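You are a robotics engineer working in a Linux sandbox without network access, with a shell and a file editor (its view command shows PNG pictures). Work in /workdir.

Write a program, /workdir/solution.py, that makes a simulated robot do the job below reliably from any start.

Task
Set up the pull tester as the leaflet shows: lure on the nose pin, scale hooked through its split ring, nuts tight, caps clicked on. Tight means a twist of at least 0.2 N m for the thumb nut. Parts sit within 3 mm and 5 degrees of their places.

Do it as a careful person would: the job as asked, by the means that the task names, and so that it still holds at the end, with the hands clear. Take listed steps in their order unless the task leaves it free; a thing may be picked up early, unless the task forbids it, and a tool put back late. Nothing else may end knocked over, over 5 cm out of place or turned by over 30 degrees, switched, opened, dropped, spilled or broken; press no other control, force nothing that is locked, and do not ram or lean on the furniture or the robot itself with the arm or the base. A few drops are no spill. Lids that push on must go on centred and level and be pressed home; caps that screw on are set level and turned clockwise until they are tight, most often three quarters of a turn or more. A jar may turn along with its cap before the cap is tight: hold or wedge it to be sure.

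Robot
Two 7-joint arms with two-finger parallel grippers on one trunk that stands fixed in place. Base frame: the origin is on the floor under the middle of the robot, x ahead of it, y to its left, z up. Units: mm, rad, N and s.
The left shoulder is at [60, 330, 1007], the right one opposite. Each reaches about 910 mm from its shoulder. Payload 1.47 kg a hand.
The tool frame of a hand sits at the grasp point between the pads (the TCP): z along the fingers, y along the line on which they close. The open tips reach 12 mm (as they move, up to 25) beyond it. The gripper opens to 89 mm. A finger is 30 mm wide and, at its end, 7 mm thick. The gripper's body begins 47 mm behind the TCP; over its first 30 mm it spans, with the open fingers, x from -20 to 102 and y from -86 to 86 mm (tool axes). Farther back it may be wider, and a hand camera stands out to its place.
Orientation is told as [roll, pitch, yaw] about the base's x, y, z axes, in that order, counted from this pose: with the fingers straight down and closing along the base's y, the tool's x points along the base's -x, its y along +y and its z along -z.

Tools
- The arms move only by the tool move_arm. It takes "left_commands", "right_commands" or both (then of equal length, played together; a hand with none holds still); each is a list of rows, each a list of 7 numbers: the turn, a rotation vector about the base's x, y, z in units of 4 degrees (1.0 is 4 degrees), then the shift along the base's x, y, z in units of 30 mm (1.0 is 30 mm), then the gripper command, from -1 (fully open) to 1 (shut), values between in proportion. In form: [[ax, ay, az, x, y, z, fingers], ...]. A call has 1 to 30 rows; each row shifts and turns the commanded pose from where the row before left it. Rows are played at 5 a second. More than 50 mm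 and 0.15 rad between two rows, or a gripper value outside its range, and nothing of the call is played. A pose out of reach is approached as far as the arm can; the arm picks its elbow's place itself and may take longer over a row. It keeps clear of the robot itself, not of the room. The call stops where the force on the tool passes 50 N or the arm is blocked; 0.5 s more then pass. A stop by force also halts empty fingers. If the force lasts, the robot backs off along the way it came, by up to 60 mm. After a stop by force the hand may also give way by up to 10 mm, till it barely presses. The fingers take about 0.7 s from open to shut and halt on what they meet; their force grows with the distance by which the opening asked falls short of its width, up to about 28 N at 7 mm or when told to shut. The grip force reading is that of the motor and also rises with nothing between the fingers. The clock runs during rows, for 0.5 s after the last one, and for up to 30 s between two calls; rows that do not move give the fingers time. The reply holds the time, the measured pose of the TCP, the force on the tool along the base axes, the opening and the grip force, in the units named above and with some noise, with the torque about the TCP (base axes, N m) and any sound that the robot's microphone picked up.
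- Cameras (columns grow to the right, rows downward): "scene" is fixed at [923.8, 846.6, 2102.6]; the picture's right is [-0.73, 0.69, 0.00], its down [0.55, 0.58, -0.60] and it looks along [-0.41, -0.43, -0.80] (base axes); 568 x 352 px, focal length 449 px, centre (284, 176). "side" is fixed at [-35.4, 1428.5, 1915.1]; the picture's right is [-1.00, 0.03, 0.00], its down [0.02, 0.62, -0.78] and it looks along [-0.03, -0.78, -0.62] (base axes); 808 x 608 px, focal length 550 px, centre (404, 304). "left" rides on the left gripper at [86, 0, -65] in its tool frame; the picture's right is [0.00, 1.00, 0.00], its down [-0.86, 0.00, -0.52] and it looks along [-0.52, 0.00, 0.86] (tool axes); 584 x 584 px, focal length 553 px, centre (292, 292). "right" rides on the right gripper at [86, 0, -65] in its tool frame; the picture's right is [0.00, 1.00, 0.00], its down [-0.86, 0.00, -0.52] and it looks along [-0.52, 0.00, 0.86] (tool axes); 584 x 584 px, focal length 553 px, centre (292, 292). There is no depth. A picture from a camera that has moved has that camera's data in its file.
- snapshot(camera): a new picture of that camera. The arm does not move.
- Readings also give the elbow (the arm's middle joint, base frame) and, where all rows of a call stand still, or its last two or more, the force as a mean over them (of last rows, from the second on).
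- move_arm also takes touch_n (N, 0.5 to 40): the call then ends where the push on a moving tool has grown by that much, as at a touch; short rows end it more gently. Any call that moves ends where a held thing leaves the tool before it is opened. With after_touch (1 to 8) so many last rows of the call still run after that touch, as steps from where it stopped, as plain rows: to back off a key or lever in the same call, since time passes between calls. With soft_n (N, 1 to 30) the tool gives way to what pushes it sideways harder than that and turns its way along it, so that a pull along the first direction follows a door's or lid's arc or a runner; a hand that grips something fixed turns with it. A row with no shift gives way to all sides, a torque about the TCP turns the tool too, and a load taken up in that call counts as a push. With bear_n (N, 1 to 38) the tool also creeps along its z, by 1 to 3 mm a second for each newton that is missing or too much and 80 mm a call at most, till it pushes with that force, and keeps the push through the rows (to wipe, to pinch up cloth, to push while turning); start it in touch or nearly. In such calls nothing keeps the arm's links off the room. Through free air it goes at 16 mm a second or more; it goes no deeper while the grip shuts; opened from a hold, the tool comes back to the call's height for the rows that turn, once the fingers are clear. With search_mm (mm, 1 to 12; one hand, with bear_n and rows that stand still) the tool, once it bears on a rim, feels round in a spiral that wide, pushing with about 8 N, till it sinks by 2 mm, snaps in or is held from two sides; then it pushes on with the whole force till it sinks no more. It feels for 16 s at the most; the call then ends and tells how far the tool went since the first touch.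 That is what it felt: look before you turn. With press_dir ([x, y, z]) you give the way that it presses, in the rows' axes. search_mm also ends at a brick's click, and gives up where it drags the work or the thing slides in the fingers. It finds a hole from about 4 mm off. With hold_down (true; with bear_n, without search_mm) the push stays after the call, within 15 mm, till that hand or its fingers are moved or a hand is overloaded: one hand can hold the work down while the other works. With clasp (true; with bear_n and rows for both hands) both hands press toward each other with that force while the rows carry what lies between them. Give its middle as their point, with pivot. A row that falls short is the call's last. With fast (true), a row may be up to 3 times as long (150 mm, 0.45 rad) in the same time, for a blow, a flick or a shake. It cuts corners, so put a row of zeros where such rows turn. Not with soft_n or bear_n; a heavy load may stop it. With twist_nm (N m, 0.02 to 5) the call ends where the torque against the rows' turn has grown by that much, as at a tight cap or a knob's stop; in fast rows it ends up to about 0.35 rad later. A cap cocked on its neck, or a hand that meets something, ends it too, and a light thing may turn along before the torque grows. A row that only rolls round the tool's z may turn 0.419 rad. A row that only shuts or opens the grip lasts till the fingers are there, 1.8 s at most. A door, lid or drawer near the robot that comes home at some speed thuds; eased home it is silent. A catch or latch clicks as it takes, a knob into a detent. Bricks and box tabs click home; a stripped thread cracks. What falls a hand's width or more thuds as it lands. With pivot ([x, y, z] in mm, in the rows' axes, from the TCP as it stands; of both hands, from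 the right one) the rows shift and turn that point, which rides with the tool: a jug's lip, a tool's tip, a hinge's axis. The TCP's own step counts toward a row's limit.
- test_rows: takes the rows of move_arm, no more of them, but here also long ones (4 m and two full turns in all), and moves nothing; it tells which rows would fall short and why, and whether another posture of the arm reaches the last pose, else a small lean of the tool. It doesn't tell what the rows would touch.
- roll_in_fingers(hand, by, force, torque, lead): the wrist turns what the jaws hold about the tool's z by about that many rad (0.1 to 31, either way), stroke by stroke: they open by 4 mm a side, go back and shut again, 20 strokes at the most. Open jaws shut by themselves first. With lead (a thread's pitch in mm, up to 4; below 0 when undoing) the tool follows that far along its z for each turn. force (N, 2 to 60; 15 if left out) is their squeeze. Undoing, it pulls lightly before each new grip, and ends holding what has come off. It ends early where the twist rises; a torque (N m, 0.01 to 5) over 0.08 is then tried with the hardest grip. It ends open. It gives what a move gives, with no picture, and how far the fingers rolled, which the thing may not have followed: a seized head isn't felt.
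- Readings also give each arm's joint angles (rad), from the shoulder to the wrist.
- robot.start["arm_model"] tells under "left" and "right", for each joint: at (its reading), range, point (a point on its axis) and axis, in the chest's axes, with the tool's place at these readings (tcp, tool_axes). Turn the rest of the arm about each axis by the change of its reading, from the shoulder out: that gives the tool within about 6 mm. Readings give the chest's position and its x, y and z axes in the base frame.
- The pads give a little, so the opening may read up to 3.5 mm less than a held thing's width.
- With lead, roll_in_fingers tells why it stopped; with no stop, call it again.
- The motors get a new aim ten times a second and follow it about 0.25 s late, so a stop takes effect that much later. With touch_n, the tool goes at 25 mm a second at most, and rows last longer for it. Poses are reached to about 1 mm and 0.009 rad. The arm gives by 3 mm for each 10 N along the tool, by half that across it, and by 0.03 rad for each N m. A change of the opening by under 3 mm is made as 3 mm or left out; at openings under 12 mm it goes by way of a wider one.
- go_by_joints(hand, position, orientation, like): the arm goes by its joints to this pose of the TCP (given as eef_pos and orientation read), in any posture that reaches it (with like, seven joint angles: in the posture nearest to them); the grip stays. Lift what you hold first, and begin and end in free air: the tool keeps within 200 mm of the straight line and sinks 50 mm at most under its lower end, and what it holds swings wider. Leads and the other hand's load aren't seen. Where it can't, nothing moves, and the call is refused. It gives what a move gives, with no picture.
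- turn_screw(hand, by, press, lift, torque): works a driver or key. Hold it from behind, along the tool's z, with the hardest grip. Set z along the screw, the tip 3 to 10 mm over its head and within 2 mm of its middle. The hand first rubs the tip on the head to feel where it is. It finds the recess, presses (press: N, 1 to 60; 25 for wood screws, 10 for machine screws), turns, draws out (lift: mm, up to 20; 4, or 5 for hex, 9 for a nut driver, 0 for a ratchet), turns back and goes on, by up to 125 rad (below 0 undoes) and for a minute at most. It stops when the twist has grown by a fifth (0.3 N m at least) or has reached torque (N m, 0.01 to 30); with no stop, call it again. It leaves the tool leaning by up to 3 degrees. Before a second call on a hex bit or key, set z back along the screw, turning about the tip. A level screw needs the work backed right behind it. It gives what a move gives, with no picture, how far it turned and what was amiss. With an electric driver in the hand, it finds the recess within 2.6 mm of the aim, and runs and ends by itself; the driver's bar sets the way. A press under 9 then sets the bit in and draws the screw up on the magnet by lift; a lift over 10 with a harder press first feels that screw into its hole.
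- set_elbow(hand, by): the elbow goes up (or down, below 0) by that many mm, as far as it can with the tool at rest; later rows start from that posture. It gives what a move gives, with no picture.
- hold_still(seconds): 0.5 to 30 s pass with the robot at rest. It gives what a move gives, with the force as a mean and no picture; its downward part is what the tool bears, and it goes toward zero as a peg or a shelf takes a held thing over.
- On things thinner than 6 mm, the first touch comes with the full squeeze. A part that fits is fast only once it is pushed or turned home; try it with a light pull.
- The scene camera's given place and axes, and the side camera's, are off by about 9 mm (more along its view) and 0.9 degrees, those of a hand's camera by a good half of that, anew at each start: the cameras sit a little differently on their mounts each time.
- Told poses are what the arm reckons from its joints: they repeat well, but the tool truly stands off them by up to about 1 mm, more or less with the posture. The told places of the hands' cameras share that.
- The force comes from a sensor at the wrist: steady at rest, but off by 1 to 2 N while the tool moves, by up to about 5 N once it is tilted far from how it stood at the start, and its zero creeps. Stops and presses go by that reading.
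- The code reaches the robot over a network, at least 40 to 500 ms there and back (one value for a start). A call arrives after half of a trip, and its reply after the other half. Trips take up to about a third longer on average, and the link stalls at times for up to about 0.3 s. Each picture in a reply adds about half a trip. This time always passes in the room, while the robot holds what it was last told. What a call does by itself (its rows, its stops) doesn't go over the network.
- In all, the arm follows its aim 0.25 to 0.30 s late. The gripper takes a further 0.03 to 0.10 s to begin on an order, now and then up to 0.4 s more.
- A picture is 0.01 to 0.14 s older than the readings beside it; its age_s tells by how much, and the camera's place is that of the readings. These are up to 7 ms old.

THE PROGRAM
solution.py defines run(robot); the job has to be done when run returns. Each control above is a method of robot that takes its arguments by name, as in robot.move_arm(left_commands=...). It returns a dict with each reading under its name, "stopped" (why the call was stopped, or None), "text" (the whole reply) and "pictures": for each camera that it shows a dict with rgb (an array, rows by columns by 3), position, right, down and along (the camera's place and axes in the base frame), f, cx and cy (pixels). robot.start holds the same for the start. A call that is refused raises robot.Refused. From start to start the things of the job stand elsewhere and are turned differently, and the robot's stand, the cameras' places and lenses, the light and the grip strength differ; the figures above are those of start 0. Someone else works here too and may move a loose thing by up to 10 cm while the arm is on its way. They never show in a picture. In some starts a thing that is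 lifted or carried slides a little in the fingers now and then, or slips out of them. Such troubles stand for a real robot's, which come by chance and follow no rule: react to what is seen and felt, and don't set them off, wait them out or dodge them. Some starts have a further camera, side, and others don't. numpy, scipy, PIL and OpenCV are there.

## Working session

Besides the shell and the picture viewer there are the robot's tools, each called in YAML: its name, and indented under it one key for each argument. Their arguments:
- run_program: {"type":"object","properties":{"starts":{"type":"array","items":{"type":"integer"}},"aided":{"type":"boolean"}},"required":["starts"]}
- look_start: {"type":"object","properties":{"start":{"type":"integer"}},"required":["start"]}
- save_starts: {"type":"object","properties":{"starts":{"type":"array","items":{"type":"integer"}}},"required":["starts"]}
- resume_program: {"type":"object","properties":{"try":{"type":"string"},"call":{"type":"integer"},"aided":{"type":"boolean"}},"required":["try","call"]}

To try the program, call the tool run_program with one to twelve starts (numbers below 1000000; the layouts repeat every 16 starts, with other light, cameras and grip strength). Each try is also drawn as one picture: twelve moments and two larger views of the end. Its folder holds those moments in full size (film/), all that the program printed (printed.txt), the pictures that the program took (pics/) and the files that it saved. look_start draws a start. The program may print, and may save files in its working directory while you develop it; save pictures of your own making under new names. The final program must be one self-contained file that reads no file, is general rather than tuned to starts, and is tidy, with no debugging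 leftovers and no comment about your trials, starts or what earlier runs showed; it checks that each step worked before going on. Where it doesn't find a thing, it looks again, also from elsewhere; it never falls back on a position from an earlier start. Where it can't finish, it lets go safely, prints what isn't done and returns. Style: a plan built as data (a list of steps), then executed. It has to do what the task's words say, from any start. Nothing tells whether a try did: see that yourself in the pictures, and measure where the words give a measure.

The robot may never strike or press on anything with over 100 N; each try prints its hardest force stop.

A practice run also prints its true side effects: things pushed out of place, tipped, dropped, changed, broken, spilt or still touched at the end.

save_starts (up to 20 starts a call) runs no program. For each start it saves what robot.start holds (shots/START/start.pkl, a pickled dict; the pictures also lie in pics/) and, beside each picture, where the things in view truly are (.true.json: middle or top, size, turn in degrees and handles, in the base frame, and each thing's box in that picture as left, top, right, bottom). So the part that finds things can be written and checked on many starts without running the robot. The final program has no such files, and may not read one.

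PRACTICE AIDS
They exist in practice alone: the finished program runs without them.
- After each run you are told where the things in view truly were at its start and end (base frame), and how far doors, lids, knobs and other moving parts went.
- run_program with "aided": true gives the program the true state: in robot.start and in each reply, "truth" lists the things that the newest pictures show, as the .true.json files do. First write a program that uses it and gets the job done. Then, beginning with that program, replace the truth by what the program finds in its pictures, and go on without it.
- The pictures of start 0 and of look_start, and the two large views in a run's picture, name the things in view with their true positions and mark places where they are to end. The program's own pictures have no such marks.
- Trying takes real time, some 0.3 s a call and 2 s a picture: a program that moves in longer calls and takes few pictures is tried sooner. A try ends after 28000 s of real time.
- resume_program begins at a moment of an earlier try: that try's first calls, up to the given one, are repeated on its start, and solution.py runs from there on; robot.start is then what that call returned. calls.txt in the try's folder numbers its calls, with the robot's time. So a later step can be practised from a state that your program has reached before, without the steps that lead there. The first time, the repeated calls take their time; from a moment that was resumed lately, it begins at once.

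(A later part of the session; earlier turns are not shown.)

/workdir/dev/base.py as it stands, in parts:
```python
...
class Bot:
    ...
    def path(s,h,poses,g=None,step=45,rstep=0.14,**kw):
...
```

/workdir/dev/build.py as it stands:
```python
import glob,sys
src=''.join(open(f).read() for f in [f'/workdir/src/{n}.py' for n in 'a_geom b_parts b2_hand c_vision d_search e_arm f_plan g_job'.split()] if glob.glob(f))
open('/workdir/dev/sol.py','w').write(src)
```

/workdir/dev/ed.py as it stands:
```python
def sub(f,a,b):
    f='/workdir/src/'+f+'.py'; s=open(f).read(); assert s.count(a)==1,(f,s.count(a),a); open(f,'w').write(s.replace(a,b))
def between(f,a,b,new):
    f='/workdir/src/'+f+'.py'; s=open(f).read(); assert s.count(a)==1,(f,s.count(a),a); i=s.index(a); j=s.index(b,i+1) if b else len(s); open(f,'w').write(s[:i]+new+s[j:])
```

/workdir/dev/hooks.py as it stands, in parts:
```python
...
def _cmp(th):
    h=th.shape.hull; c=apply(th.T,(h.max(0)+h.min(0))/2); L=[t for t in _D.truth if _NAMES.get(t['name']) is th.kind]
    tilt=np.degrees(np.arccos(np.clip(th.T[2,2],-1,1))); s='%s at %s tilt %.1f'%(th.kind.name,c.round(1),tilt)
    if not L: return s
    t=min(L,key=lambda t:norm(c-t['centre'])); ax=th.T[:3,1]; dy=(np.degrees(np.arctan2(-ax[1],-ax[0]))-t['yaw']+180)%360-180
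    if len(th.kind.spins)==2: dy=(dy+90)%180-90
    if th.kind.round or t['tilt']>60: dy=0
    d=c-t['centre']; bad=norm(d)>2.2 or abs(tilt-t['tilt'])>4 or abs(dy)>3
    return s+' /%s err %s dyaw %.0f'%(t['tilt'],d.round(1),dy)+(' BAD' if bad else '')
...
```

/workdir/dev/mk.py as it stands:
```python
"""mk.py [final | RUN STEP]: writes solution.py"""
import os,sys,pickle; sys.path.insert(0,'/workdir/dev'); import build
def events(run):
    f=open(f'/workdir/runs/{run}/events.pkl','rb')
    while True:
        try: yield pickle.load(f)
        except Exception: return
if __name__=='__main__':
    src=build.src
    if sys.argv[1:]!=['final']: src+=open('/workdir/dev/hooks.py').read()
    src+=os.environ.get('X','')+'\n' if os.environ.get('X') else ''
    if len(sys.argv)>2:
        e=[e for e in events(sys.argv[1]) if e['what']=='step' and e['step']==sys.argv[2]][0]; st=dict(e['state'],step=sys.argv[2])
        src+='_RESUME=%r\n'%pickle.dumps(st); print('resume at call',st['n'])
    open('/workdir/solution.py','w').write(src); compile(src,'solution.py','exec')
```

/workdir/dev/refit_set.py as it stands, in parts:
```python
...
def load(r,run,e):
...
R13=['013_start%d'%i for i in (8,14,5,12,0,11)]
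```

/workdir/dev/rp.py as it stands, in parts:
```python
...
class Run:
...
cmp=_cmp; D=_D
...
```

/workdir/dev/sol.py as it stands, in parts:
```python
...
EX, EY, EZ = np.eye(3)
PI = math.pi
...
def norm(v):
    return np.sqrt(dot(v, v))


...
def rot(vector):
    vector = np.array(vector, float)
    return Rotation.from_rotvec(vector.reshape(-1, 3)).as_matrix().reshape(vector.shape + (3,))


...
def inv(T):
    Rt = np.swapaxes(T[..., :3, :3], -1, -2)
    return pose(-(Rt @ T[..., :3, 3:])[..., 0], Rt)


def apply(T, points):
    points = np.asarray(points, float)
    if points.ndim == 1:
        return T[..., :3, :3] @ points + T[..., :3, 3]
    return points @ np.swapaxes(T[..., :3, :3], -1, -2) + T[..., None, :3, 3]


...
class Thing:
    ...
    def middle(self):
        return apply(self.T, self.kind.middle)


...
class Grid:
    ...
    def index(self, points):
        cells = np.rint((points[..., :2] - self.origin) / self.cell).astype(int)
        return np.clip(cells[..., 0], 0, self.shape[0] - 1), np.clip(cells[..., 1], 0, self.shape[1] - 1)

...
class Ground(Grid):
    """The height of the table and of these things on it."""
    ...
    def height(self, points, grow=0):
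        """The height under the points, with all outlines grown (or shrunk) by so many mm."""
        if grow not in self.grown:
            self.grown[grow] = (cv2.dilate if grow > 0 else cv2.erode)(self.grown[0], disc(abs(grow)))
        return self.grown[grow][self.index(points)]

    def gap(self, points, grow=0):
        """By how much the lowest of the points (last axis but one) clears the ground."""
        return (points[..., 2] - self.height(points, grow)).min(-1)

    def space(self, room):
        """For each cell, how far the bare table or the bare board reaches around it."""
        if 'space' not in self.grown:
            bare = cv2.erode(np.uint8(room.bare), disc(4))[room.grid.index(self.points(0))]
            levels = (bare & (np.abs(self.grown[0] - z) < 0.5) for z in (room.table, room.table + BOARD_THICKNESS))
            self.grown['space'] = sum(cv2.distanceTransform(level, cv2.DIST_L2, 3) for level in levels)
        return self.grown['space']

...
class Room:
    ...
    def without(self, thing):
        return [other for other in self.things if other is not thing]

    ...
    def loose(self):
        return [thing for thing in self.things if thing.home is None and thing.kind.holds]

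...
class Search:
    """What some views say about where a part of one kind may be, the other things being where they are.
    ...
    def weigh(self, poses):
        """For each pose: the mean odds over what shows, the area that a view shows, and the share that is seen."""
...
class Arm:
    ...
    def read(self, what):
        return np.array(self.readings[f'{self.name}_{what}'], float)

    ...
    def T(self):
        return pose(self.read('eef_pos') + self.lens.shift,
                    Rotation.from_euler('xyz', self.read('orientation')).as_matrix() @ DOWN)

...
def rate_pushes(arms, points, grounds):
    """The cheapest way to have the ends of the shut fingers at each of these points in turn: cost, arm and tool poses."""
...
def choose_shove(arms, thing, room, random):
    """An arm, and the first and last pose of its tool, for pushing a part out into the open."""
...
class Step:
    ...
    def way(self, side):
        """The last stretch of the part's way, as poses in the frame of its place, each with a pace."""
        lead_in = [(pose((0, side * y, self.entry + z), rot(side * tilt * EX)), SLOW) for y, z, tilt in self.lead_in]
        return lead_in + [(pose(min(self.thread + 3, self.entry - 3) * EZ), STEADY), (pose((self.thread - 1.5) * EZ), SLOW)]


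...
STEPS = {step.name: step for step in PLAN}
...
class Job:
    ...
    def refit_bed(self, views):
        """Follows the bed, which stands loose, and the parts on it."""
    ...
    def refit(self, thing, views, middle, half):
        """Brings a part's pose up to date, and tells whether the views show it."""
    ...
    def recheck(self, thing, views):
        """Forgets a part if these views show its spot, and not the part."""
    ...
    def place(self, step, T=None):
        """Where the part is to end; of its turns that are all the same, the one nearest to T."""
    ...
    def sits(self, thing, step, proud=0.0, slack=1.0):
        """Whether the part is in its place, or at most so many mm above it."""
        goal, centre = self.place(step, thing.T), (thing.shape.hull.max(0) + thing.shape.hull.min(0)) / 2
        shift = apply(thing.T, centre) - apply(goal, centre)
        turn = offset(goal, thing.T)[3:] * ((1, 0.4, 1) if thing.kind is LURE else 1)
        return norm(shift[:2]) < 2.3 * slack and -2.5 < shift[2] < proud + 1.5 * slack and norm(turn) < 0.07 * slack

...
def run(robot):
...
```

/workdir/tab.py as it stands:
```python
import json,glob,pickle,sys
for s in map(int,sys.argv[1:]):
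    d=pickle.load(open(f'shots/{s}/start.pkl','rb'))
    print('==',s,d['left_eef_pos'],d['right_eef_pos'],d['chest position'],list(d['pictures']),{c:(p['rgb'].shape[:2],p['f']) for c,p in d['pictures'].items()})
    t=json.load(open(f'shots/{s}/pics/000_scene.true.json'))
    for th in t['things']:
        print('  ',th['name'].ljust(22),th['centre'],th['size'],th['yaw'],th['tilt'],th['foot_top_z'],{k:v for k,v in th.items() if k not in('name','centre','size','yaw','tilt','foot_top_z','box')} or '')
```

View /tmp/o.png

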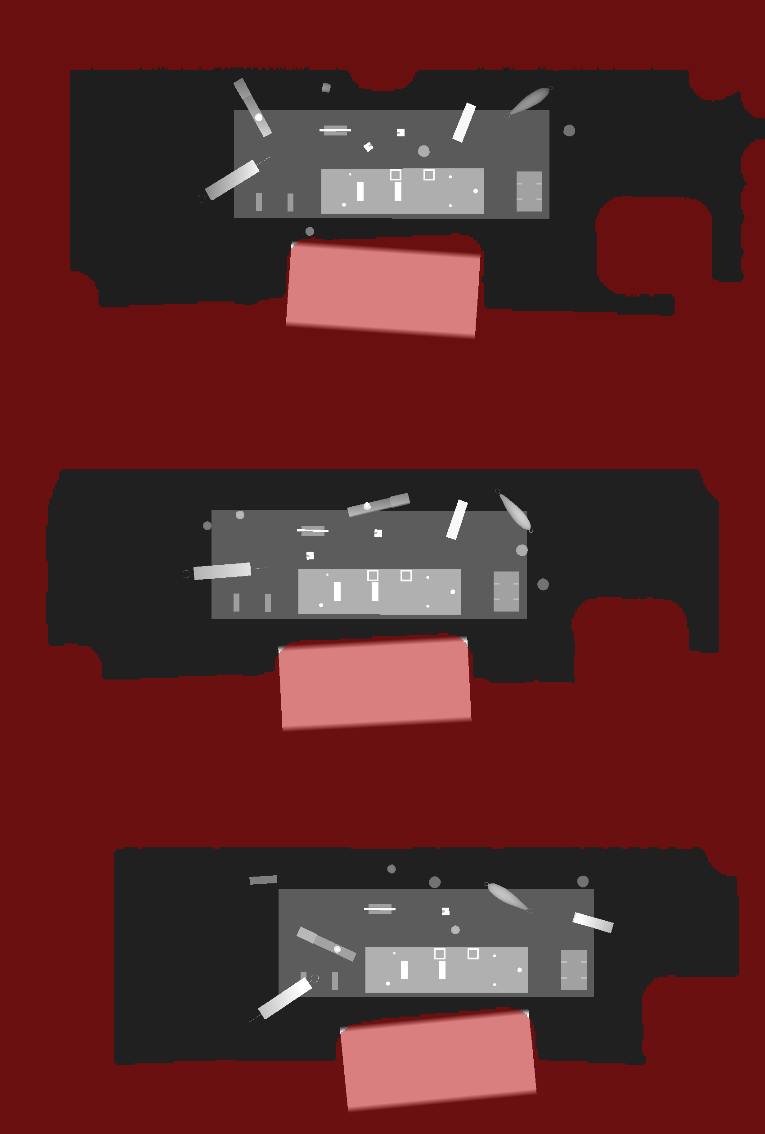

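```bash
cd /workdir; python3 - <<'EOF'
import sys; sys.path.insert(0,'/workdir/dev')
from ed import sub,between
sub('f_plan','''        line = thing.middle + ((met @ way).min() + np.linspace(-22, length - 8, 12))[:, None] * way
''','''        rear = -(met @ way).min()
        line = thing.middle + (np.linspace(-22, length - 8, 12) - rear)[:, None] * way
''')
sub('f_plan','cost - space + length / 10 + 2 * way[0] + 4 * random.random()','cost - space / 2 + length / 10 + rear / 4 + 3 * random.random()')
EOF
python3 dev/build.py; cat > dev/rc_set.py <<'EOF'
from refit_set import *
def one(run):
    r=Run(run); out=[]; last=None
    for e in r.E:
        if e['what']!='refit' or e['state']['n']==last: continue
        last=e['state']['n']; j,V=load(r,run,e); t=j.room.things[e['thing']]; m,h=e['args']
        if h[0]!=50: continue
        j.refit_bed(V)
        if not j.refit(t,V,m,h): continue
        for o in j.room.loose():
            if o is not t and norm(o.middle-m)<130+o.shape.radius:
                s=Search(o.kind,V,j.room,j.room.without(o))
                if s.weigh(o.T)[2]<=.7: continue
                before=cmp(o); j.recheck(o,V); out.append((run[9:],last,o in j.room.things,before,cmp(o)))
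    return out
if __name__=='__main__':
    with mp.Pool(2) as p: R=sum(p.map(one,[x for x in R13 if x[-2:]!='14'],1),[])
    print(len(R))
    for x in R:
        if not x[2] or 'BAD' in x[4]: print(x[0],x[1],'kept' if x[2] else 'FORGOT',x[3],'->' if x[2] else '',x[4].split('err')[-1] if x[2] else '')
EOF
./dev/x <<'EOF'
from refit_set import load
r=Run('013_start14'); e=[e for e in r.E if e['what']=='refit' and e['state']['n']==133][0]; j,V=load(r,'013_start14',e)
t=j.room.things[e['thing']]; j.refit(t,V,*e['args'])
for i in range(3): a,T=choose_shove(j.arms,t,j.room,j.random); print(a.name,T[:,:3,3].round().tolist())
EOF
cd dev; time timeout 560 python3 rc_set.py
```

```text
left [[532.0, 389.0, 778.0], [505.0, 342.0, 778.0]]
left [[532.0, 389.0, 778.0], [505.0, 342.0, 778.0]]
left [[532.0, 389.0, 778.0], [505.0, 342.0, 778.0]]
108
8 85 kept thumb nut at [571.5 337.8 757.1] tilt 4.6 /0 err [-0.5  0.8  0.1] dyaw 0 BAD ->  [1.2 0.3 0.6] dyaw 0 BAD
8 108 kept thumb nut at [571.5 337.8 757.1] tilt 4.6 /0 err [-0.5  0.8  0.1] dyaw 0 BAD ->  [1.2 0.5 0.4] dyaw 0 BAD
8 158 kept post at [574.1  39.1 780.2] tilt 0.0 /0 err [-0.9 -0.9  0.2] dyaw -91 BAD ->  [-0.1  0.9  0.2] dyaw -90 BAD
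8 222 kept guard at [ 568.7 -104.9  781.2] tilt 0.1 /0 err [-1.3  0.1  0.2] dyaw 180 BAD ->  [-1.   0.3  0.2] dyaw 179 BAD
8 273 kept guard at [ 566.7 -104.7  781.3] tilt 1.0 /0 err [-3.3  0.3  0.3] dyaw 3 BAD ->  [-1.9 -2.4 -0.9] dyaw 0 BAD
8 273 kept post at [574.1  39.1 780.2] tilt 0.0 /0 err [-0.9 -0.9  0.2] dyaw -91 BAD ->  [-0.1  0.2  0.2] dyaw -88 BAD
8 328 kept post at [574.1  39.1 780.2] tilt 0.0 /0 err [-0.9 -0.9  0.2] dyaw -91 BAD ->  [-0.3  0.1 -0.1] dyaw -90 BAD
8 366 FORGOT pivot cap at [621.5  67.9 757.5] tilt 180.0 /180 err [-12.5   5.9  -0.5] dyaw 0 BAD  
8 373 FORGOT post at [574.1  39.1 780.2] tilt 0.0 /90 err [-15.9 -36.9  22.2] dyaw 0 BAD  
8 413 FORGOT guard at [ 567.4 -114.4  766.8] tilt 9.7 /0 err [ -2.6  -9.4 -14.2] dyaw 179 BAD  
8 413 FORGOT post at [640.6  59.9 781.2] tilt 19.7 /90 err [ 50.6 -16.1  23.2] dyaw 0 BAD  
8 510 kept pivot cap at [600.   83.1 759.5] tilt 48.7 /180 err [-34.   21.1   1.5] dyaw 0 BAD ->  [-35.   22.7  -2.5] dyaw 0 BAD
8 571 FORGOT pivot cap at [600.   83.1 759.5] tilt 48.7 /180 err [-34.   21.1   1.5] dyaw 0 BAD  
8 580 kept guard at [ 567.4 -114.4  766.8] tilt 9.7 /0 err [ -2.6  -9.4 -14.2] dyaw 179 BAD ->  [  0.4 -10.3  -8.7] dyaw -178 BAD
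8 580 FORGOT pivot cap at [600.   83.1 759.5] tilt 48.7 /180 err [-34.   21.1   1.5] dyaw 0 BAD  
5 153 kept guard at [569.2 -54.6 780.2] tilt 0.1 /0 err [-0.8  0.4 -0.8] dyaw 180 BAD ->  [-1.1  0.3 -0.5] dyaw -180 BAD
5 512 kept guard at [568.4 -54.6 782.2] tilt 0.7 /0 err [-2.6  0.4  1.2] dyaw 1 BAD ->  [-3.8  1.4 -0.6] dyaw 2 BAD
12 245 kept guard at [619.6  -6.1 781.3] tilt 0.0 /0 err [-0.4 -1.1  0.3] dyaw 180 BAD ->  [ 0.2 -0.5  0.3] dyaw 180 BAD
12 287 kept guard at [620.2  -5.6 781.3] tilt 0.0 /0 err [ 0.2 -0.6  0.3] dyaw 180 BAD ->  [-0.1 -0.4  0.4] dyaw 179 BAD
12 301 kept guard at [620.2  -5.6 781.3] tilt 0.0 /0 err [ 0.2 -0.6  0.3] dyaw 180 BAD ->  [ 0.1 -0.8  0.4] dyaw 179 BAD
12 315 kept guard at [620.2  -5.6 781.3] tilt 0.0 /0 err [-0.8 -0.6  0.3] dyaw 180 BAD ->  [-0.8 -0.9  0.4] dyaw 179 BAD
12 329 kept guard at [620.2  -5.6 781.3] tilt 0.0 /0 err [-0.8 -0.6  0.3] dyaw 180 BAD ->  [-0.6 -0.5  0.4] dyaw 179 BAD
12 343 kept guard at [620.2  -5.6 781.3] tilt 0.0 /0 err [-0.8 -0.6  0.3] dyaw 180 BAD ->  [-0.4 -0.9  0.4] dyaw 179 BAD
12 357 kept guard at [620.2  -5.6 781.3] tilt 0.0 /0 err [-0.8 -0.6  0.3] dyaw 180 BAD ->  [-0.3 -1.   0.4] dyaw 179 BAD
12 371 kept guard at [620.2  -5.6 781.3] tilt 0.0 /0 err [-0.8 -0.6  0.3] dyaw 180 BAD ->  [-0.4 -0.8  0.3] dyaw 179 BAD
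12 385 kept guard at [620.2  -5.6 781.3] tilt 0.0 /0 err [-0.8 -0.6  0.3] dyaw 180 BAD ->  [-0.  -0.9  0.4] dyaw 179 BAD
12 427 kept guard at [620.2  -5.6 781.3] tilt 0.0 /0 err [-1.8  0.4  0.3] dyaw 180 BAD ->  [-0.1 -0.8  0.4] dyaw 180 BAD
12 485 kept guard at [620.2  -5.6 781.3] tilt 0.0 /0 err [-1.8  0.4  0.3] dyaw 180 BAD ->  [-0.5  0.1  0.4] dyaw -180 BAD
12 542 kept guard at [620.2  -5.6 781.3] tilt 0.0 /0 err [-1.8  0.4  0.3] dyaw 180 BAD ->  [-0.4  0.  -0.1] dyaw 180 BAD
0 122 FORGOT guard at [ 618.8 -155.6  781.2] tilt 0.0 /0 err [-1.2 -0.6  0.2] dyaw 179 BAD  
0 150 FORGOT guard at [ 626.9 -162.7  792.9] tilt 0.0 /0 err [ 6.9 -7.7 11.9] dyaw -170 BAD  
0 228 kept post at [624.3  -9.3 780. ] tilt 0.1 /0 err [-0.7  0.7 -0. ] dyaw 3 ->  [ 2.1 -2.   0.4] dyaw -16 BAD
0 400 FORGOT guard at [ 607.6 -160.2  781.9] tilt 1.6 /0 err [-12.4  -5.2   0.9] dyaw 8 BAD  
11 280 kept scale at [614.4 -49.7 757.9] tilt 2.4 /3 err [-0.6 -0.7 -0.1] dyaw -0 ->  [-0.6 -4.4 -2.7] dyaw -0 BAD
real	1m30.029s
user	2m46.857s
sys	0m1.496s
```

```bash
cd /workdir; sed -i 's/    if len(th.kind.spins)==2: dy=(dy+90)%180-90/    if len(th.kind.spins) in(2,4): dy=(dy+90)%180-90\n    if th.kind.sheet: tilt=min(tilt,180-tilt); t=dict(t,tilt=min(t["tilt"],180-t["tilt"]))/' dev/hooks.py; ./dev/x <<'EOF'
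from refit_set import load
r=Run('013_start14'); e=[e for e in r.E if e['what']=='refit' and e['state']['n']==133][0]; j,V=load(r,'013_start14',e)
thing=j.room.things[e['thing']]; j.refit(thing,V,*e['args']); room=j.room
ground, cluttered = Ground(room.table, room.without(thing)), Ground(room.table, room.things)
skin, cloud = apply(thing.T, thing.shape.skin), apply(thing.T, thing.shape.cloud) - thing.middle
for way, length in itertools.product(rot(np.outer(np.arange(4,9) * PI / 6, EZ)) @ EX, (20,40)):
    path = skin + np.linspace(0, length, 12)[:, None, None] * way
    met = cloud[np.abs(cloud @ np.cross(way, EZ)) < 10]; rear = -(met @ way).min()
    line = thing.middle + (np.linspace(-22, length - 8, 12) - rear)[:, None] * way
    line[:, 2] = ground.height(line, 16).max() + 1.5
    print(way.round(1),length,line[0].round(1),(thing.middle[2] + met[:, 2].max() - 2).round(1),ground.gap(path, -3).min().round(1),room.bare[room.grid.index(path[-1])].all(),rate_pushes(j.arms, line[[0, -1]], (cluttered, ground))[0],ground.space(room)[ground.index(path[-1])].min())
EOF
```

```text
[-0.5  0.9  0. ] 20 [540.1 281.  751.7] 756.0 -0.3 True 19.434368478849233 11.46
[-0.5  0.9  0. ] 40 [540.1 281.  751.7] 756.0 -0.3 True 12.750901523194614 21.01
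[-0.9  0.5  0. ] 20 [546.8 312.4 751.7] 756.0 -0.3 True 12.945301812033003 19.1
[-0.9  0.5  0. ] 40 [546.8 312.4 751.7] 756.0 -0.3 True 12.685633023064458 9.55
[-1.  0.  0.] 20 [545.4 333.9 751.7] 756.0 -0.3 True 12.685653368116544 21.01
[-1.  0.  0.] 40 [545.4 333.9 751.7] 756.0 -0.3 True 12.685653368116542 6.685
[-0.9 -0.5  0. ] 20 [544.5 354.  751.7] 756.0 -0.3 True 12.945301812033003 19.1
[-0.9 -0.5  0. ] 40 [544.5 354.  751.7] 756.0 -0.3 True 12.685633023064458 11.46
[-0.5 -0.9  0. ] 20 [535.1 378.  751.7] 756.0 -0.3 True 12.75088117814253 11.46
[-0.5 -0.9  0. ] 40 [535.1 378.  751.7] 756.0 -0.3 True 0.06737353238374388 21.01
```

```bash
cd /workdir; python3 - <<'EOF'
import sys; sys.path.insert(0,'/workdir/dev')
from ed import sub,between
sub('f_plan','ground.height(line, 16).max() + 1.5','ground.height(line, 16).max() + 1.9')
sub('f_plan','met[:, 2].max() - 2 and','met[:, 2].max() - 1.5 and')
EOF
python3 dev/build.py; ./dev/x <<'EOF'
from refit_set import load
r=Run('013_start14'); e=[e for e in r.E if e['what']=='refit' and e['state']['n']==133][0]; j,V=load(r,'013_start14',e)
t=j.room.things[e['thing']]; j.refit(t,V,*e['args'])
for i in range(3): a,T=choose_shove(j.arms,t,j.room,j.random); print(a.name,T[:,:3,3].round().tolist())
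# lever and scale seen after the caps are on
for run in ('013_start0','013_start8','013_start12'):
    r=Run(run); E=[e for e in r.E if e['what']=='refit' and e['state']['things'][e['thing']][0]=='peg cap' and norm(e['args'][0][2])>795]
    e=E[-1]; j,V=load(r,run,e); j.refit_bed(V); cap=j.room.things[e['thing']]; j.refit(cap,V,*e['args']); cap.home=inv(j.room.bed.T)@cap.T
    for k in ('lever','scale'):
        t=j.parts.get(k)
        if t: ok=j.refit(t,V,t.middle,(50,50)); print(run,ok,cmp(t),j.sits(t,STEPS[k]),(t.middle-apply(j.place(STEPS[k]),t.kind.middle)).round(1))
EOF
```

```text
left [[545.0, 334.0, 776.0], [511.0, 334.0, 776.0]]
left [[545.0, 334.0, 776.0], [511.0, 334.0, 776.0]]
left [[545.0, 334.0, 776.0], [511.0, 334.0, 776.0]]Traceback (most recent call last):
  File "/tmp/xZEpl.py", line 9, in <module>
    r=Run(run); E=[e for e in r.E if e['what']=='refit' and e['state']['things'][e['thing']][0]=='peg cap' and norm(e['args'][0][2])>795]
                                                                                                               ~~~~^^^^^^^^^^^^^^^^^
  File "/workdir/dev/sol.py", line 25, in norm
    return np.sqrt(dot(v, v))
                   ~~~^^^^^^
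  File "/workdir/dev/sol.py", line 21, in dot
    return np.einsum('...i,...i', a, b)
           ~~~~~~~~~^^^^^^^^^^^^^^^^^^^
    return c_einsum(*operands, **kwargs)
ValueError: einstein sum subscripts string contains too many subscripts for operand 0
```

```bash
cd /workdir; ./dev/x <<'EOF'
from refit_set import load
for run in ('013_start0','013_start8','013_start12','013_start5'):
    r=Run(run); E=[e for e in r.E if e['what']=='refit' and e['state']['things'][e['thing']][0]=='peg cap' and e['args'][0][2]>795]
    e=E[min(1,len(E)-1)]; j,V=load(r,run,e); j.refit_bed(V); cap=j.room.things[e['thing']]; j.refit(cap,V,*e['args']); cap.home=inv(j.room.bed.T)@cap.T
    for k in ('lever','scale'):
        t=j.parts.get(k)
        if t: ok=j.refit(t,V,t.middle,(50,50)); print(run,ok,cmp(t),j.sits(t,STEPS[k]),(t.middle-apply(j.place(STEPS[k]),t.kind.middle)).round(1))
EOF
python3 - <<'EOF'
import json
for f in ['/workdir/start0/pics/000_scene.json']:
    print(open(f).read()[:600])
EOF
cd /workdir; for i in 1 2 3 4 6 7 9 10 15; do echo -n "$i: "; python3 tab.py $i | head -20 | awk '{printf "%s; ", $0}' | cut -c1-50; done 2>&1 | head -3
```

```text
013_start0 True lever at [ 728.4 -139.9  785.8] tilt 1.8 /0 err [-0.6 -0.9  0.8] dyaw -0 True [-0.2 -1.3 -0.3]
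013_start0 True scale at [754.4 -52.8 787.4] tilt 0.2 /0 err [-0.6  0.2 -0.6] dyaw -0 True [-0.2  0.4  0.1]
013_start8 True lever at [679.  -86.7 785.1] tilt 1.2 /0 err [0.  0.3 0.1] dyaw 0 True [ 0.2  0.9 -0.3]
013_start8 True scale at [705.   -1.4 787.3] tilt 0.2 /0 err [-0.   0.6 -0.7] dyaw -0 True [-0.3  1.5  0.6]
013_start12 True lever at [729.3  11.4 785.7] tilt 0.6 /0 err [ 0.3 -0.6  0.7] dyaw -0 True [-0.  -0.3 -0. ]
013_start12 True scale at [755.2  95.6 787.9] tilt 0.0 /0 err [ 0.2  0.6 -0.1] dyaw -0 True [-0.4 -0.7  0.9]
013_start5 True lever at [678.9 -36.9 784.2] tilt 2.2 /0 err [-0.1  0.1 -0.8] dyaw 0 True [ 0.2  0.7 -0.5]
013_start5 True scale at [705.9  47.1 787.2] tilt 0.0 /0 err [-0.1  1.1 -0.8] dyaw -0 True [ 1.1 -0.2  1.2]
{"position": [923.8, 846.6, 2102.6], "right": [-0.7275, 0.6861, 0.0], "down": [0.5505, 0.5837, -0.5968], "along": [-0.4095, -0.4342, -0.8024], "f": 448.7, "cx": 284.0, "cy": 176.0, "age_s": 0.095}
1: == 1 [440.2, 141.2, 993.7] [404.7, -224.7, 1085.3]
2: == 2 [350.8, 175.2, 1100.5] [373.6, -579.3, 1069.6
3: == 3 [377.3, 104.5, 1097.6] [416.4, -202.2, 1072.4
```

```bash
cd /workdir; X="_MAXREAL=3900; _MAXT=2100; _MAXSB=6; _SKIP={413.6:['cradle','lure','bridge','far nut','near nut','lever','pivot cap','scale','peg cap']}; _DROP={413.6:['guard','left post','guard']}" python3 dev/mk.py; cp -r src data/src_014; (nohup sh -c 'for i in $(seq 1 150); do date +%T; free -m | sed -n 2p; ps -eo rss,time,cmd --sort=-rss | head -4 | cut -c1-80; sleep 30; done' > /tmp/mem.log 2>&1 &)
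```

```text
(no output)
```

run_program:
  starts: [33,34,35,36,39,41,46,13]
  aided: true

```text
start 33: the program ran to its end; ended at 1381 s after 746 calls; force stops 0; side effects: none; picture: runs/014_start33/film.png
truly, at the start (base frame, mm): lure cradle middle [755.0, 325.0, 758.0], turned -90.0 degrees; striped pike lure middle [551.0, 337.0, 753.0], turned 31.0 degrees; clamp bridge middle [667.0, 370.0, 760.0], turned 160.0 degrees; pull lever middle [652.0, -332.0, 771.0], turned 33.0 degrees; brass spring scale middle [655.0, -207.0, 758.0], turned -177.0 degrees; grooved guard post middle [625.0, 40.0, 780.0], turned -90.0 degrees; grooved guard post middle [536.0, -252.0, 770.0], turned -6.0 degrees; amber guard middle [620.0, -105.0, 781.0], turned -90.0 degrees; thumb nut middle [734.0, 404.0, 747.0], turned -158.0 degrees; thumb nut middle [546.0, 6.0, 747.0], turned 129.0 degrees; pivot cap middle [856.0, -270.0, 748.0], turned -10.0 degrees; peg cap middle [524.0, -147.0, 748.0], turned 60.0 degrees; tester board middle [695.0, 20.0, 751.0], turned -90.0 degrees; pull tester bed middle [755.0, 43.0, 782.0], turned -90.0 degrees
truly, at the end (base frame, mm): lure cradle middle [755.0, 150.0, 772.0], turned -89.0 degrees; striped pike lure middle [754.0, 148.0, 785.0], turned -89.0 degrees; clamp bridge middle [755.0, 150.0, 789.0], turned 90.0 degrees; pull lever middle [729.0, -87.0, 785.0], turned -89.0 degrees; brass spring scale middle [755.0, -4.0, 788.0], turned -90.0 degrees; grooved guard post middle [719.0, 102.0, 794.0], turned -89.0 degrees; grooved guard post middle [719.0, 28.0, 794.0], turned 90.0 degrees; amber guard middle [719.0, 65.0, 809.0], turned -89.0 degrees; thumb nut middle [786.0, 151.0, 809.0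], turned 146.0 degrees; thumb nut middle [722.0, 150.0, 809.0], turned 33.0 degrees; pivot cap middle [785.0, -86.0, 785.0], turned -14.0 degrees; peg cap middle [755.0, -87.0, 804.0], turned 12.0 degrees
near nut: the thumb nut slipped out of the fingers
near nut: the thumb nut slipped out of the fingers
scale: the scale slipped out of the fingers
The pull tester is set up.

start 34: the program ran to its end; ended at 1548 s after 784 calls; force stops 0; side effects: none; picture: runs/014_start34/film.png
truly, at the start (base frame, mm): lure cradle middle [755.0, 375.0, 758.0], turned -90.0 degrees; striped pike lure middle [648.0, 291.0, 759.0], turned 66.0 degrees; clamp bridge middle [574.0, 417.0, 751.0], turned -46.0 degrees; pull lever middle [538.0, -170.0, 761.0], turned 16.0 degrees; brass spring scale middle [765.0, -260.0, 762.0], turned 54.0 degrees; grooved guard post middle [625.0, 90.0, 780.0], turned -90.0 degrees; grooved guard post middle [677.0, -218.0, 780.0], turned -87.0 degrees; amber guard middle [620.0, -55.0, 781.0], turned -90.0 degrees; thumb nut middle [565.0, 254.0, 749.0], turned 129.0 degrees; thumb nut middle [557.0, 182.0, 747.0], turned 117.0 degrees; pivot cap middle [672.0, -271.0, 758.0], turned -22.0 degrees; peg cap middle [627.0, 130.0, 758.0], turned 131.0 degrees; tester board middle [695.0, 70.0, 751.0], turned -90.0 degrees
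truly, at the end (base frame, mm): lure cradle middle [755.0, 200.0, 772.0], turned -90.0 degrees; striped pike lure middle [756.0, 196.0, 785.0], turned -90.0 degrees; clamp bridge middle [755.0, 200.0, 789.0], turned -90.0 degrees; pull lever middle [729.0, -38.0, 785.0], turned -89.0 degrees; brass spring scale middle [756.0, 45.0, 788.0], turned -90.0 degrees; grooved guard post middle [720.0, 152.0, 794.0], turned -90.0 degrees; grooved guard post middle [720.0, 78.0, 794.0], turned 90.0 degrees; amber guard middle [720.0, 116.0, 809.0], turned -90.0 degrees; thumb nut middle [787.0, 200.0, 809.0], turned -42.0 degrees; thumb nut middle [723.0, 200.0, 809.0], turned 25.0 degrees; pivot cap middle [786.0, -37.0, 786.0], turned -139.0 degrees; peg cap middle [756.0, -38.0, 804.0], turned 147.0 degrees
bridge: the bridge is no longer where it was
bridge: the bridge is no longer where it was
bridge: the bridge is no longer where it was
The pull tester is set up.

start 35: the program ran to its end; ended at 1645 s after 885 calls; force stops 0; side effects: none; picture: runs/014_start35/film.png
truly, at the start (base frame, mm): lure cradle middle [755.0, 275.0, 758.0], turned -90.0 degrees; striped pike lure middle [532.0, 73.0, 749.0], turned -99.0 degrees; clamp bridge middle [563.0, 203.0, 760.0], turned -87.0 degrees; pull lever middle [644.0, -273.0, 771.0], turned 130.0 degrees; brass spring scale middle [780.0, -285.0, 766.0], turned -90.0 degrees; grooved guard post middle [625.0, -10.0, 780.0], turned -90.0 degrees; grooved guard post middle [536.0, -218.0, 770.0], turned -26.0 degrees; amber guard middle [620.0, -155.0, 781.0], turned -90.0 degrees; thumb nut middle [677.0, 275.0, 757.0], turned 75.0 degrees; thumb nut middle [596.0, 36.0, 757.0],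 turned -124.0 degrees; pivot cap middle [536.0, -105.0, 748.0], turned -161.0 degrees; peg cap middle [880.0, -298.0, 748.0], turned 151.0 degrees; tester board middle [695.0, -30.0, 751.0], turned -90.0 degrees
truly, at the end (base frame, mm): lure cradle middle [756.0, 101.0, 772.0], turned -90.0 degrees; striped pike lure middle [757.0, 97.0, 785.0], turned -90.0 degrees; clamp bridge middle [756.0, 100.0, 789.0], turned 90.0 degrees; pull lever middle [730.0, -138.0, 785.0], turned -88.0 degrees; brass spring scale middle [757.0, -52.0, 788.0], turned -90.0 degrees; grooved guard post middle [720.0, 53.0, 794.0], turned -90.0 degrees; grooved guard post middle [720.0, -22.0, 794.0], turned 90.0 degrees; amber guard middle [720.0, 16.0, 809.0], turned -91.0 degrees; thumb nut middle [724.0, 101.0, 809.0], turned -124.0 degrees; thumb nut middle [788.0, 101.0, 809.0], turned -98.0 degrees; pivot cap middle [536.0, -105.0, 748.0], turned -161.0 degrees; peg cap middle [757.0, -137.0, 804.0], turned -165.0 degrees
cradle: the cradle is no longer where it was
far nut: the hand met something on its way
pivot cap: the pivot cap does not go into its place
pivot cap: the pivot cap is no longer where it was
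pivot cap: the pivot cap does not go into its place
pivot cap: the pivot cap does not go into its place
pivot cap: something lies where the pivot cap was to be set down
pivot cap: the fingers did not close on the pivot cap
The pull tester is set up.

start 36: the program ran to its end; ended at 2152 s after 1013 calls; force stops 0; side effects: none; picture: runs/014_start36/film.png
truly, at the start (base frame, mm): lure cradle middle [705.0, 375.0, 758.0], turned -90.0 degrees; striped pike lure middle [513.0, 381.0, 750.0], turned -87.0 degrees; clamp bridge middle [621.0, 485.0, 753.0], turned -71.0 degrees; pull lever middle [476.0, 95.0, 761.0], turned -163.0 degrees; brass spring scale middle [783.0, -256.0, 754.0], turned -81.0 degrees; grooved guard post middle [575.0, 90.0, 780.0], turned -90.0 degrees; grooved guard post middle [486.0, 200.0, 770.0], turned 39.0 degrees; amber guard middle [570.0, -55.0, 781.0], turned -90.0 degrees; thumb nut middle [759.0, 311.0, 757.0], turned -161.0 degrees; thumb nut middle [607.0, 401.0, 757.0], turned -12.0 degrees; pivot cap middle [614.0, -93.0, 758.0], turned -37.0 degrees; peg cap middle [500.0, -43.0, 748.0], turned 24.0 degrees; tester board middle [645.0, 70.0, 751.0], turned -90.0 degrees; pull tester bed middle [705.0, 93.0, 782.0], turned -90.0 degrees
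truly, at the end (base frame, mm): lure cradle middle [705.0, 200.0, 772.0], turned -90.0 degrees; striped pike lure middle [706.0, 197.0, 785.0], turned -90.0 degrees; clamp bridge middle [706.0, 200.0, 789.0], turned -90.0 degrees; pull lever middle [679.0, -37.0, 785.0], turned -90.0 degrees; brass spring scale middle [707.0, 47.0, 788.0], turned -90.0 degrees; grooved guard post middle [669.0, 152.0, 794.0], turned -90.0 degrees; grooved guard post middle [670.0, 78.0, 794.0], turned -180.0 degrees; amber guard middle [570.0, -55.0, 781.0], turned -90.0 degrees; thumb nut middle [737.0, 200.0, 809.0], turned -88.0 degrees; thumb nut middle [673.0, 200.0, 809.0], turned -52.0 degrees; pivot cap middle [736.0, -37.0, 785.0], turned -121.0 degrees; peg cap middle [706.0, -37.0, 804.0], turned -98.0 degrees
Stopped: dev: time.
Not done: lever, scale

start 39: the program ran to its end; ended at 2117 s after 1227 calls; force stops 0; side effects: tester bed was pushed out of place; picture: runs/014_start39/film.png
truly, at the start (base frame, mm): lure cradle middle [705.0, 325.0, 758.0], turned -90.0 degrees; striped pike lure middle [543.0, 291.0, 759.0], turned -154.0 degrees; clamp bridge middle [586.0, 185.0, 763.0], turned 121.0 degrees; pull lever middle [485.0, -296.0, 763.0], turned 30.0 degrees; brass spring scale middle [684.0, -336.0, 754.0], turned 98.0 degrees; grooved guard post middle [575.0, 40.0, 780.0], turned -90.0 degrees; grooved guard post middle [571.0, -197.0, 780.0], turned -31.0 degrees; amber guard middle [570.0, -105.0, 781.0], turned -90.0 degrees; thumb nut middle [509.0, 118.0, 747.0], turned -133.0 degrees; thumb nut middle [631.0, 383.0, 747.0], turned 99.0 degrees; pivot cap middle [478.0, -117.0, 748.0], turned -86.0 degrees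; peg cap middle [471.0, -196.0, 748.0], turned -16.0 degrees; tester board middle [645.0, 20.0, 751.0], turned -90.0 degrees; pull tester bed middle [705.0, 43.0, 782.0], turned -90.0 degrees
truly, at the end (base frame, mm): lure cradle middle [569.0, 160.0, 772.0], turned -60.0 degrees; striped pike lure middle [567.0, 154.0, 785.0], turned -65.0 degrees; clamp bridge middle [569.0, 161.0, 789.0], turned 119.0 degrees; pull lever middle [596.0, -99.0, 784.0], turned -86.0 degrees; brass spring scale middle [667.0, -433.0, 748.0], turned 97.0 degrees; grooved guard post middle [569.0, 36.0, 780.0], turned -84.0 degrees; grooved guard post middle [571.0, -197.0, 780.0], turned -31.0 degrees; amber guard middle [529.0, -105.0, 752.0], turned -90.0 degrees; thumb nut middle [597.0, 176.0, 809.0], turned 77.0 degrees; thumb nut middle [631.0, 383.0, 747.0], turned 100.0 degrees; pivot cap middle [650.0, -96.0, 784.0], turned -172.0 degrees; peg cap middle [471.0, -196.0, 748.0], turned -16.0 degrees
far nut: the fingers did not close on the nut
far nut: the thumb nut slipped out of the fingers
far nut: the thumb nut slipped out of the fingers
far nut: the thumb nut slipped out of the fingers
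far nut: the thumb nut slipped out of the fingers
far nut: the thumb nut slipped out of the fingers
far nut: the fingers did not get round the thumb nut
far nut: the thumb nut slipped out of the fingers
far nut: the fingers did not get round the thumb nut
far nut: the thumb nut slipped out of the fingers
far nut: the fingers did not close on the thumb nut
far nut: the hand met something on its way
near nut: the thumb nut slipped out of the fingers
near nut: the thumb nut slipped out of the fingers
near nut: the thumb nut slipped out of the fingers
near nut: the thumb nut slipped out of the fingers
near nut: the thumb nut slipped out of the fingers
near nut: the thumb nut slipped out of the fingers
near nut: the thumb nut slipped out of the fingers
near nut: the thumb nut slipped out of the fingers
near nut: the thumb nut slipped out of the fingers
near nut: the thumb nut slipped out of the fingers
near nut: the thumb nut slipped out of the fingers
near nut: the thumb nut slipped out of the fingers
near nut: the thumb nut slipped out of the fingers
near nut: the thumb nut slipped out of the fingers
near nut: the thumb nut slipped out of the fingers
near nut: the thumb nut slipped out of the fingers
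near nut: the thumb nut slipped out of the fingers
near nut: the thumb nut slipped out of the fingers
near nut: the thumb nut slipped out of the fingers
near nut: the thumb nut slipped out of the fingers
near nut: the thumb nut slipped out of the fingers
near nut: the thumb nut slipped out of the fingers
near nut: the thumb nut slipped out of the fingers
near nut: the thumb nut slipped out of the fingers
near nut: the thumb nut slipped out of the fingers
scale: the scale is no longer where it was
lever: the lever is no longer where it was
scale: the scale does not go into its place
Stopped: dev: time.
Not done: scale, peg cap, left post, right post, guard, lever, scale

start 41: the program ran to its end; ended at 1334 s after 694 calls; force stops 0; side effects: none; picture: runs/014_start41/film.png
truly, at the start (base frame, mm): lure cradle middle [705.0, 325.0, 758.0], turned -90.0 degrees; striped pike lure middle [520.0, 144.0, 758.0], turned -7.0 degrees; clamp bridge middle [537.0, 392.0, 751.0], turned 99.0 degrees; pull lever middle [555.0, -209.0, 771.0], turned -94.0 degrees; brass spring scale middle [652.0, -376.0, 754.0], turned 15.0 degrees; grooved guard post middle [575.0, 40.0, 780.0], turned -90.0 degrees; grooved guard post middle [546.0, 5.0, 780.0], turned -91.0 degrees; amber guard middle [570.0, -105.0, 781.0], turned -90.0 degrees; thumb nut middle [619.0, 209.0, 757.0], turned 148.0 degrees; thumb nut middle [803.0, 270.0, 747.0], turned 150.0 degrees; pivot cap middle [484.0, 100.0, 748.0], turned 15.0 degrees; peg cap middle [623.0, -135.0, 758.0], turned -47.0 degrees; tester board middle [645.0, 20.0, 751.0], turned -90.0 degrees
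truly, at the end (base frame, mm): lure cradle middle [705.0, 150.0, 772.0], turned -90.0 degrees; striped pike lure middle [706.0, 147.0, 785.0], turned -89.0 degrees; clamp bridge middle [706.0, 150.0, 789.0], turned 90.0 degrees; pull lever middle [679.0, -88.0, 785.0], turned -89.0 degrees; brass spring scale middle [706.0, -3.0, 788.0], turned -90.0 degrees; grooved guard post middle [670.0, 102.0, 794.0], turned -90.0 degrees; grooved guard post middle [669.0, 28.0, 794.0], turned 90.0 degrees; amber guard middle [670.0, 64.0, 809.0], turned 89.0 degrees; thumb nut middle [737.0, 150.0, 809.0], turned -89.0 degrees; thumb nut middle [673.0, 150.0, 809.0], turned -142.0 degrees; pivot cap middle [735.0, -87.0, 785.0], turned -24.0 degrees; peg cap middle [706.0, -87.0, 804.0], turned 77.0 degrees
The pull tester is set up.

start 46: the program ran to its end; ended at 2122 s after 958 calls; force stops 0; side effects: none; picture: runs/014_start46/film.png
truly, at the start (base frame, mm): lure cradle middle [705.0, 325.0, 758.0], turned -90.0 degrees; striped pike lure middle [507.0, 324.0, 752.0], turned -57.0 degrees; clamp bridge middle [552.0, 181.0, 763.0], turned 68.0 degrees; pull lever middle [518.0, -288.0, 770.0], turned -61.0 degrees; brass spring scale middle [678.0, -330.0, 755.0], turned -58.0 degrees; grooved guard post middle [575.0, 40.0, 780.0], turned -90.0 degrees; grooved guard post middle [607.0, -32.0, 780.0], turned 126.0 degrees; amber guard middle [570.0, -105.0, 781.0], turned -90.0 degrees; thumb nut middle [570.0, 414.0, 747.0], turned -88.0 degrees; thumb nut middle [616.0, 91.0, 757.0], turned -149.0 degrees; pivot cap middle [477.0, -126.0, 749.0], turned -106.0 degrees; peg cap middle [795.0, -162.0, 748.0], turned -8.0 degrees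; tester board middle [645.0, 20.0, 751.0], turned -90.0 degrees; pull tester bed middle [705.0, 43.0, 782.0], turned -90.0 degrees
truly, at the end (base frame, mm): lure cradle middle [704.0, 150.0, 772.0], turned -90.0 degrees; striped pike lure middle [705.0, 146.0, 785.0], turned -90.0 degrees; clamp bridge middle [704.0, 151.0, 789.0], turned 90.0 degrees; pull lever middle [679.0, -91.0, 785.0], turned -86.0 degrees; brass spring scale middle [704.0, -3.0, 788.0], turned -90.0 degrees; grooved guard post middle [669.0, 102.0, 794.0], turned -90.0 degrees; grooved guard post middle [607.0, -32.0, 780.0], turned 126.0 degrees; amber guard middle [570.0, -105.0, 781.0], turned -90.0 degrees; thumb nut middle [673.0, 150.0, 809.0], turned -178.0 degrees; thumb nut middle [737.0, 150.0, 809.0], turned -26.0 degrees; pivot cap middle [477.0, -126.0, 749.0], turned -106.0 degrees; peg cap middle [706.0, -89.0, 804.0], turned 134.0 degrees
near nut: the thumb nut slipped out of the fingers
pivot cap: the fingers did not close on the pivot cap
pivot cap: the fingers did not close on the pivot cap
pivot cap: no grasp fits the pivot cap where it lies
pivot cap: the fingers did not close on the pivot cap
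pivot cap: the pivot cap is no longer where it was
pivot cap: the pivot cap is no longer where it was
Stopped: dev: time.
Not done: right post, guard, lever, scale

start 13: the program ran to its end; ended at 1058 s after 496 calls; force stops 0; side effects: none; picture: runs/014_start13/film.png
truly, at the start (base frame, mm): lure cradle middle [705.0, 225.0, 758.0], turned -90.0 degrees; striped pike lure middle [496.0, 43.0, 752.0], turned -17.0 degrees; clamp bridge middle [690.0, 156.0, 763.0], turned -90.0 degrees; pull lever middle [625.0, -323.0, 771.0], turned 50.0 degrees; brass spring scale middle [654.0, -445.0, 751.0], turned 178.0 degrees; grooved guard post middle [575.0, -60.0, 780.0], turned -90.0 degrees; grooved guard post middle [600.0, -167.0, 780.0], turned 33.0 degrees; amber guard middle [570.0, -205.0, 781.0], turned -90.0 degrees; thumb nut middle [517.0, -51.0, 751.0], turned -101.0 degrees; thumb nut middle [555.0, 260.0, 757.0], turned -77.0 degrees; pivot cap middle [511.0, -172.0, 749.0], turned 92.0 degrees; tester board middle [645.0, -80.0, 751.0], turned -90.0 degrees; pull tester bed middle [705.0, -57.0, 782.0], turned -90.0 degrees
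truly, at the end (base frame, mm): lure cradle middle [705.0, 225.0, 758.0], turned -90.0 degrees; striped pike lure middle [495.0, 43.0, 752.0], turned -17.0 degrees; clamp bridge middle [690.0, 156.0, 763.0], turned -90.0 degrees; pull lever middle [625.0, -324.0, 771.0], turned 50.0 degrees; brass spring scale middle [654.0, -445.0, 751.0], turned 179.0 degrees; grooved guard post middle [668.0, 2.0, 794.0], turned -90.0 degrees; grooved guard post middle [668.0, -72.0, 794.0], turned 91.0 degrees; amber guard middle [668.0, -35.0, 809.0], turned -90.0 degrees; thumb nut middle [516.0, -51.0, 751.0], turned -102.0 degrees; thumb nut middle [555.0, 260.0, 757.0], turned -77.0 degrees
left post: the post slipped out of the fingers
left post: the post slipped out of the fingers
left post: the post is no longer where it was
left post: the left post does not go into its place
guard: the guard slipped out of the fingers
guard: the guard slipped out of the fingers
guard: the guard does not go into its place
The pull tester is set up.
```

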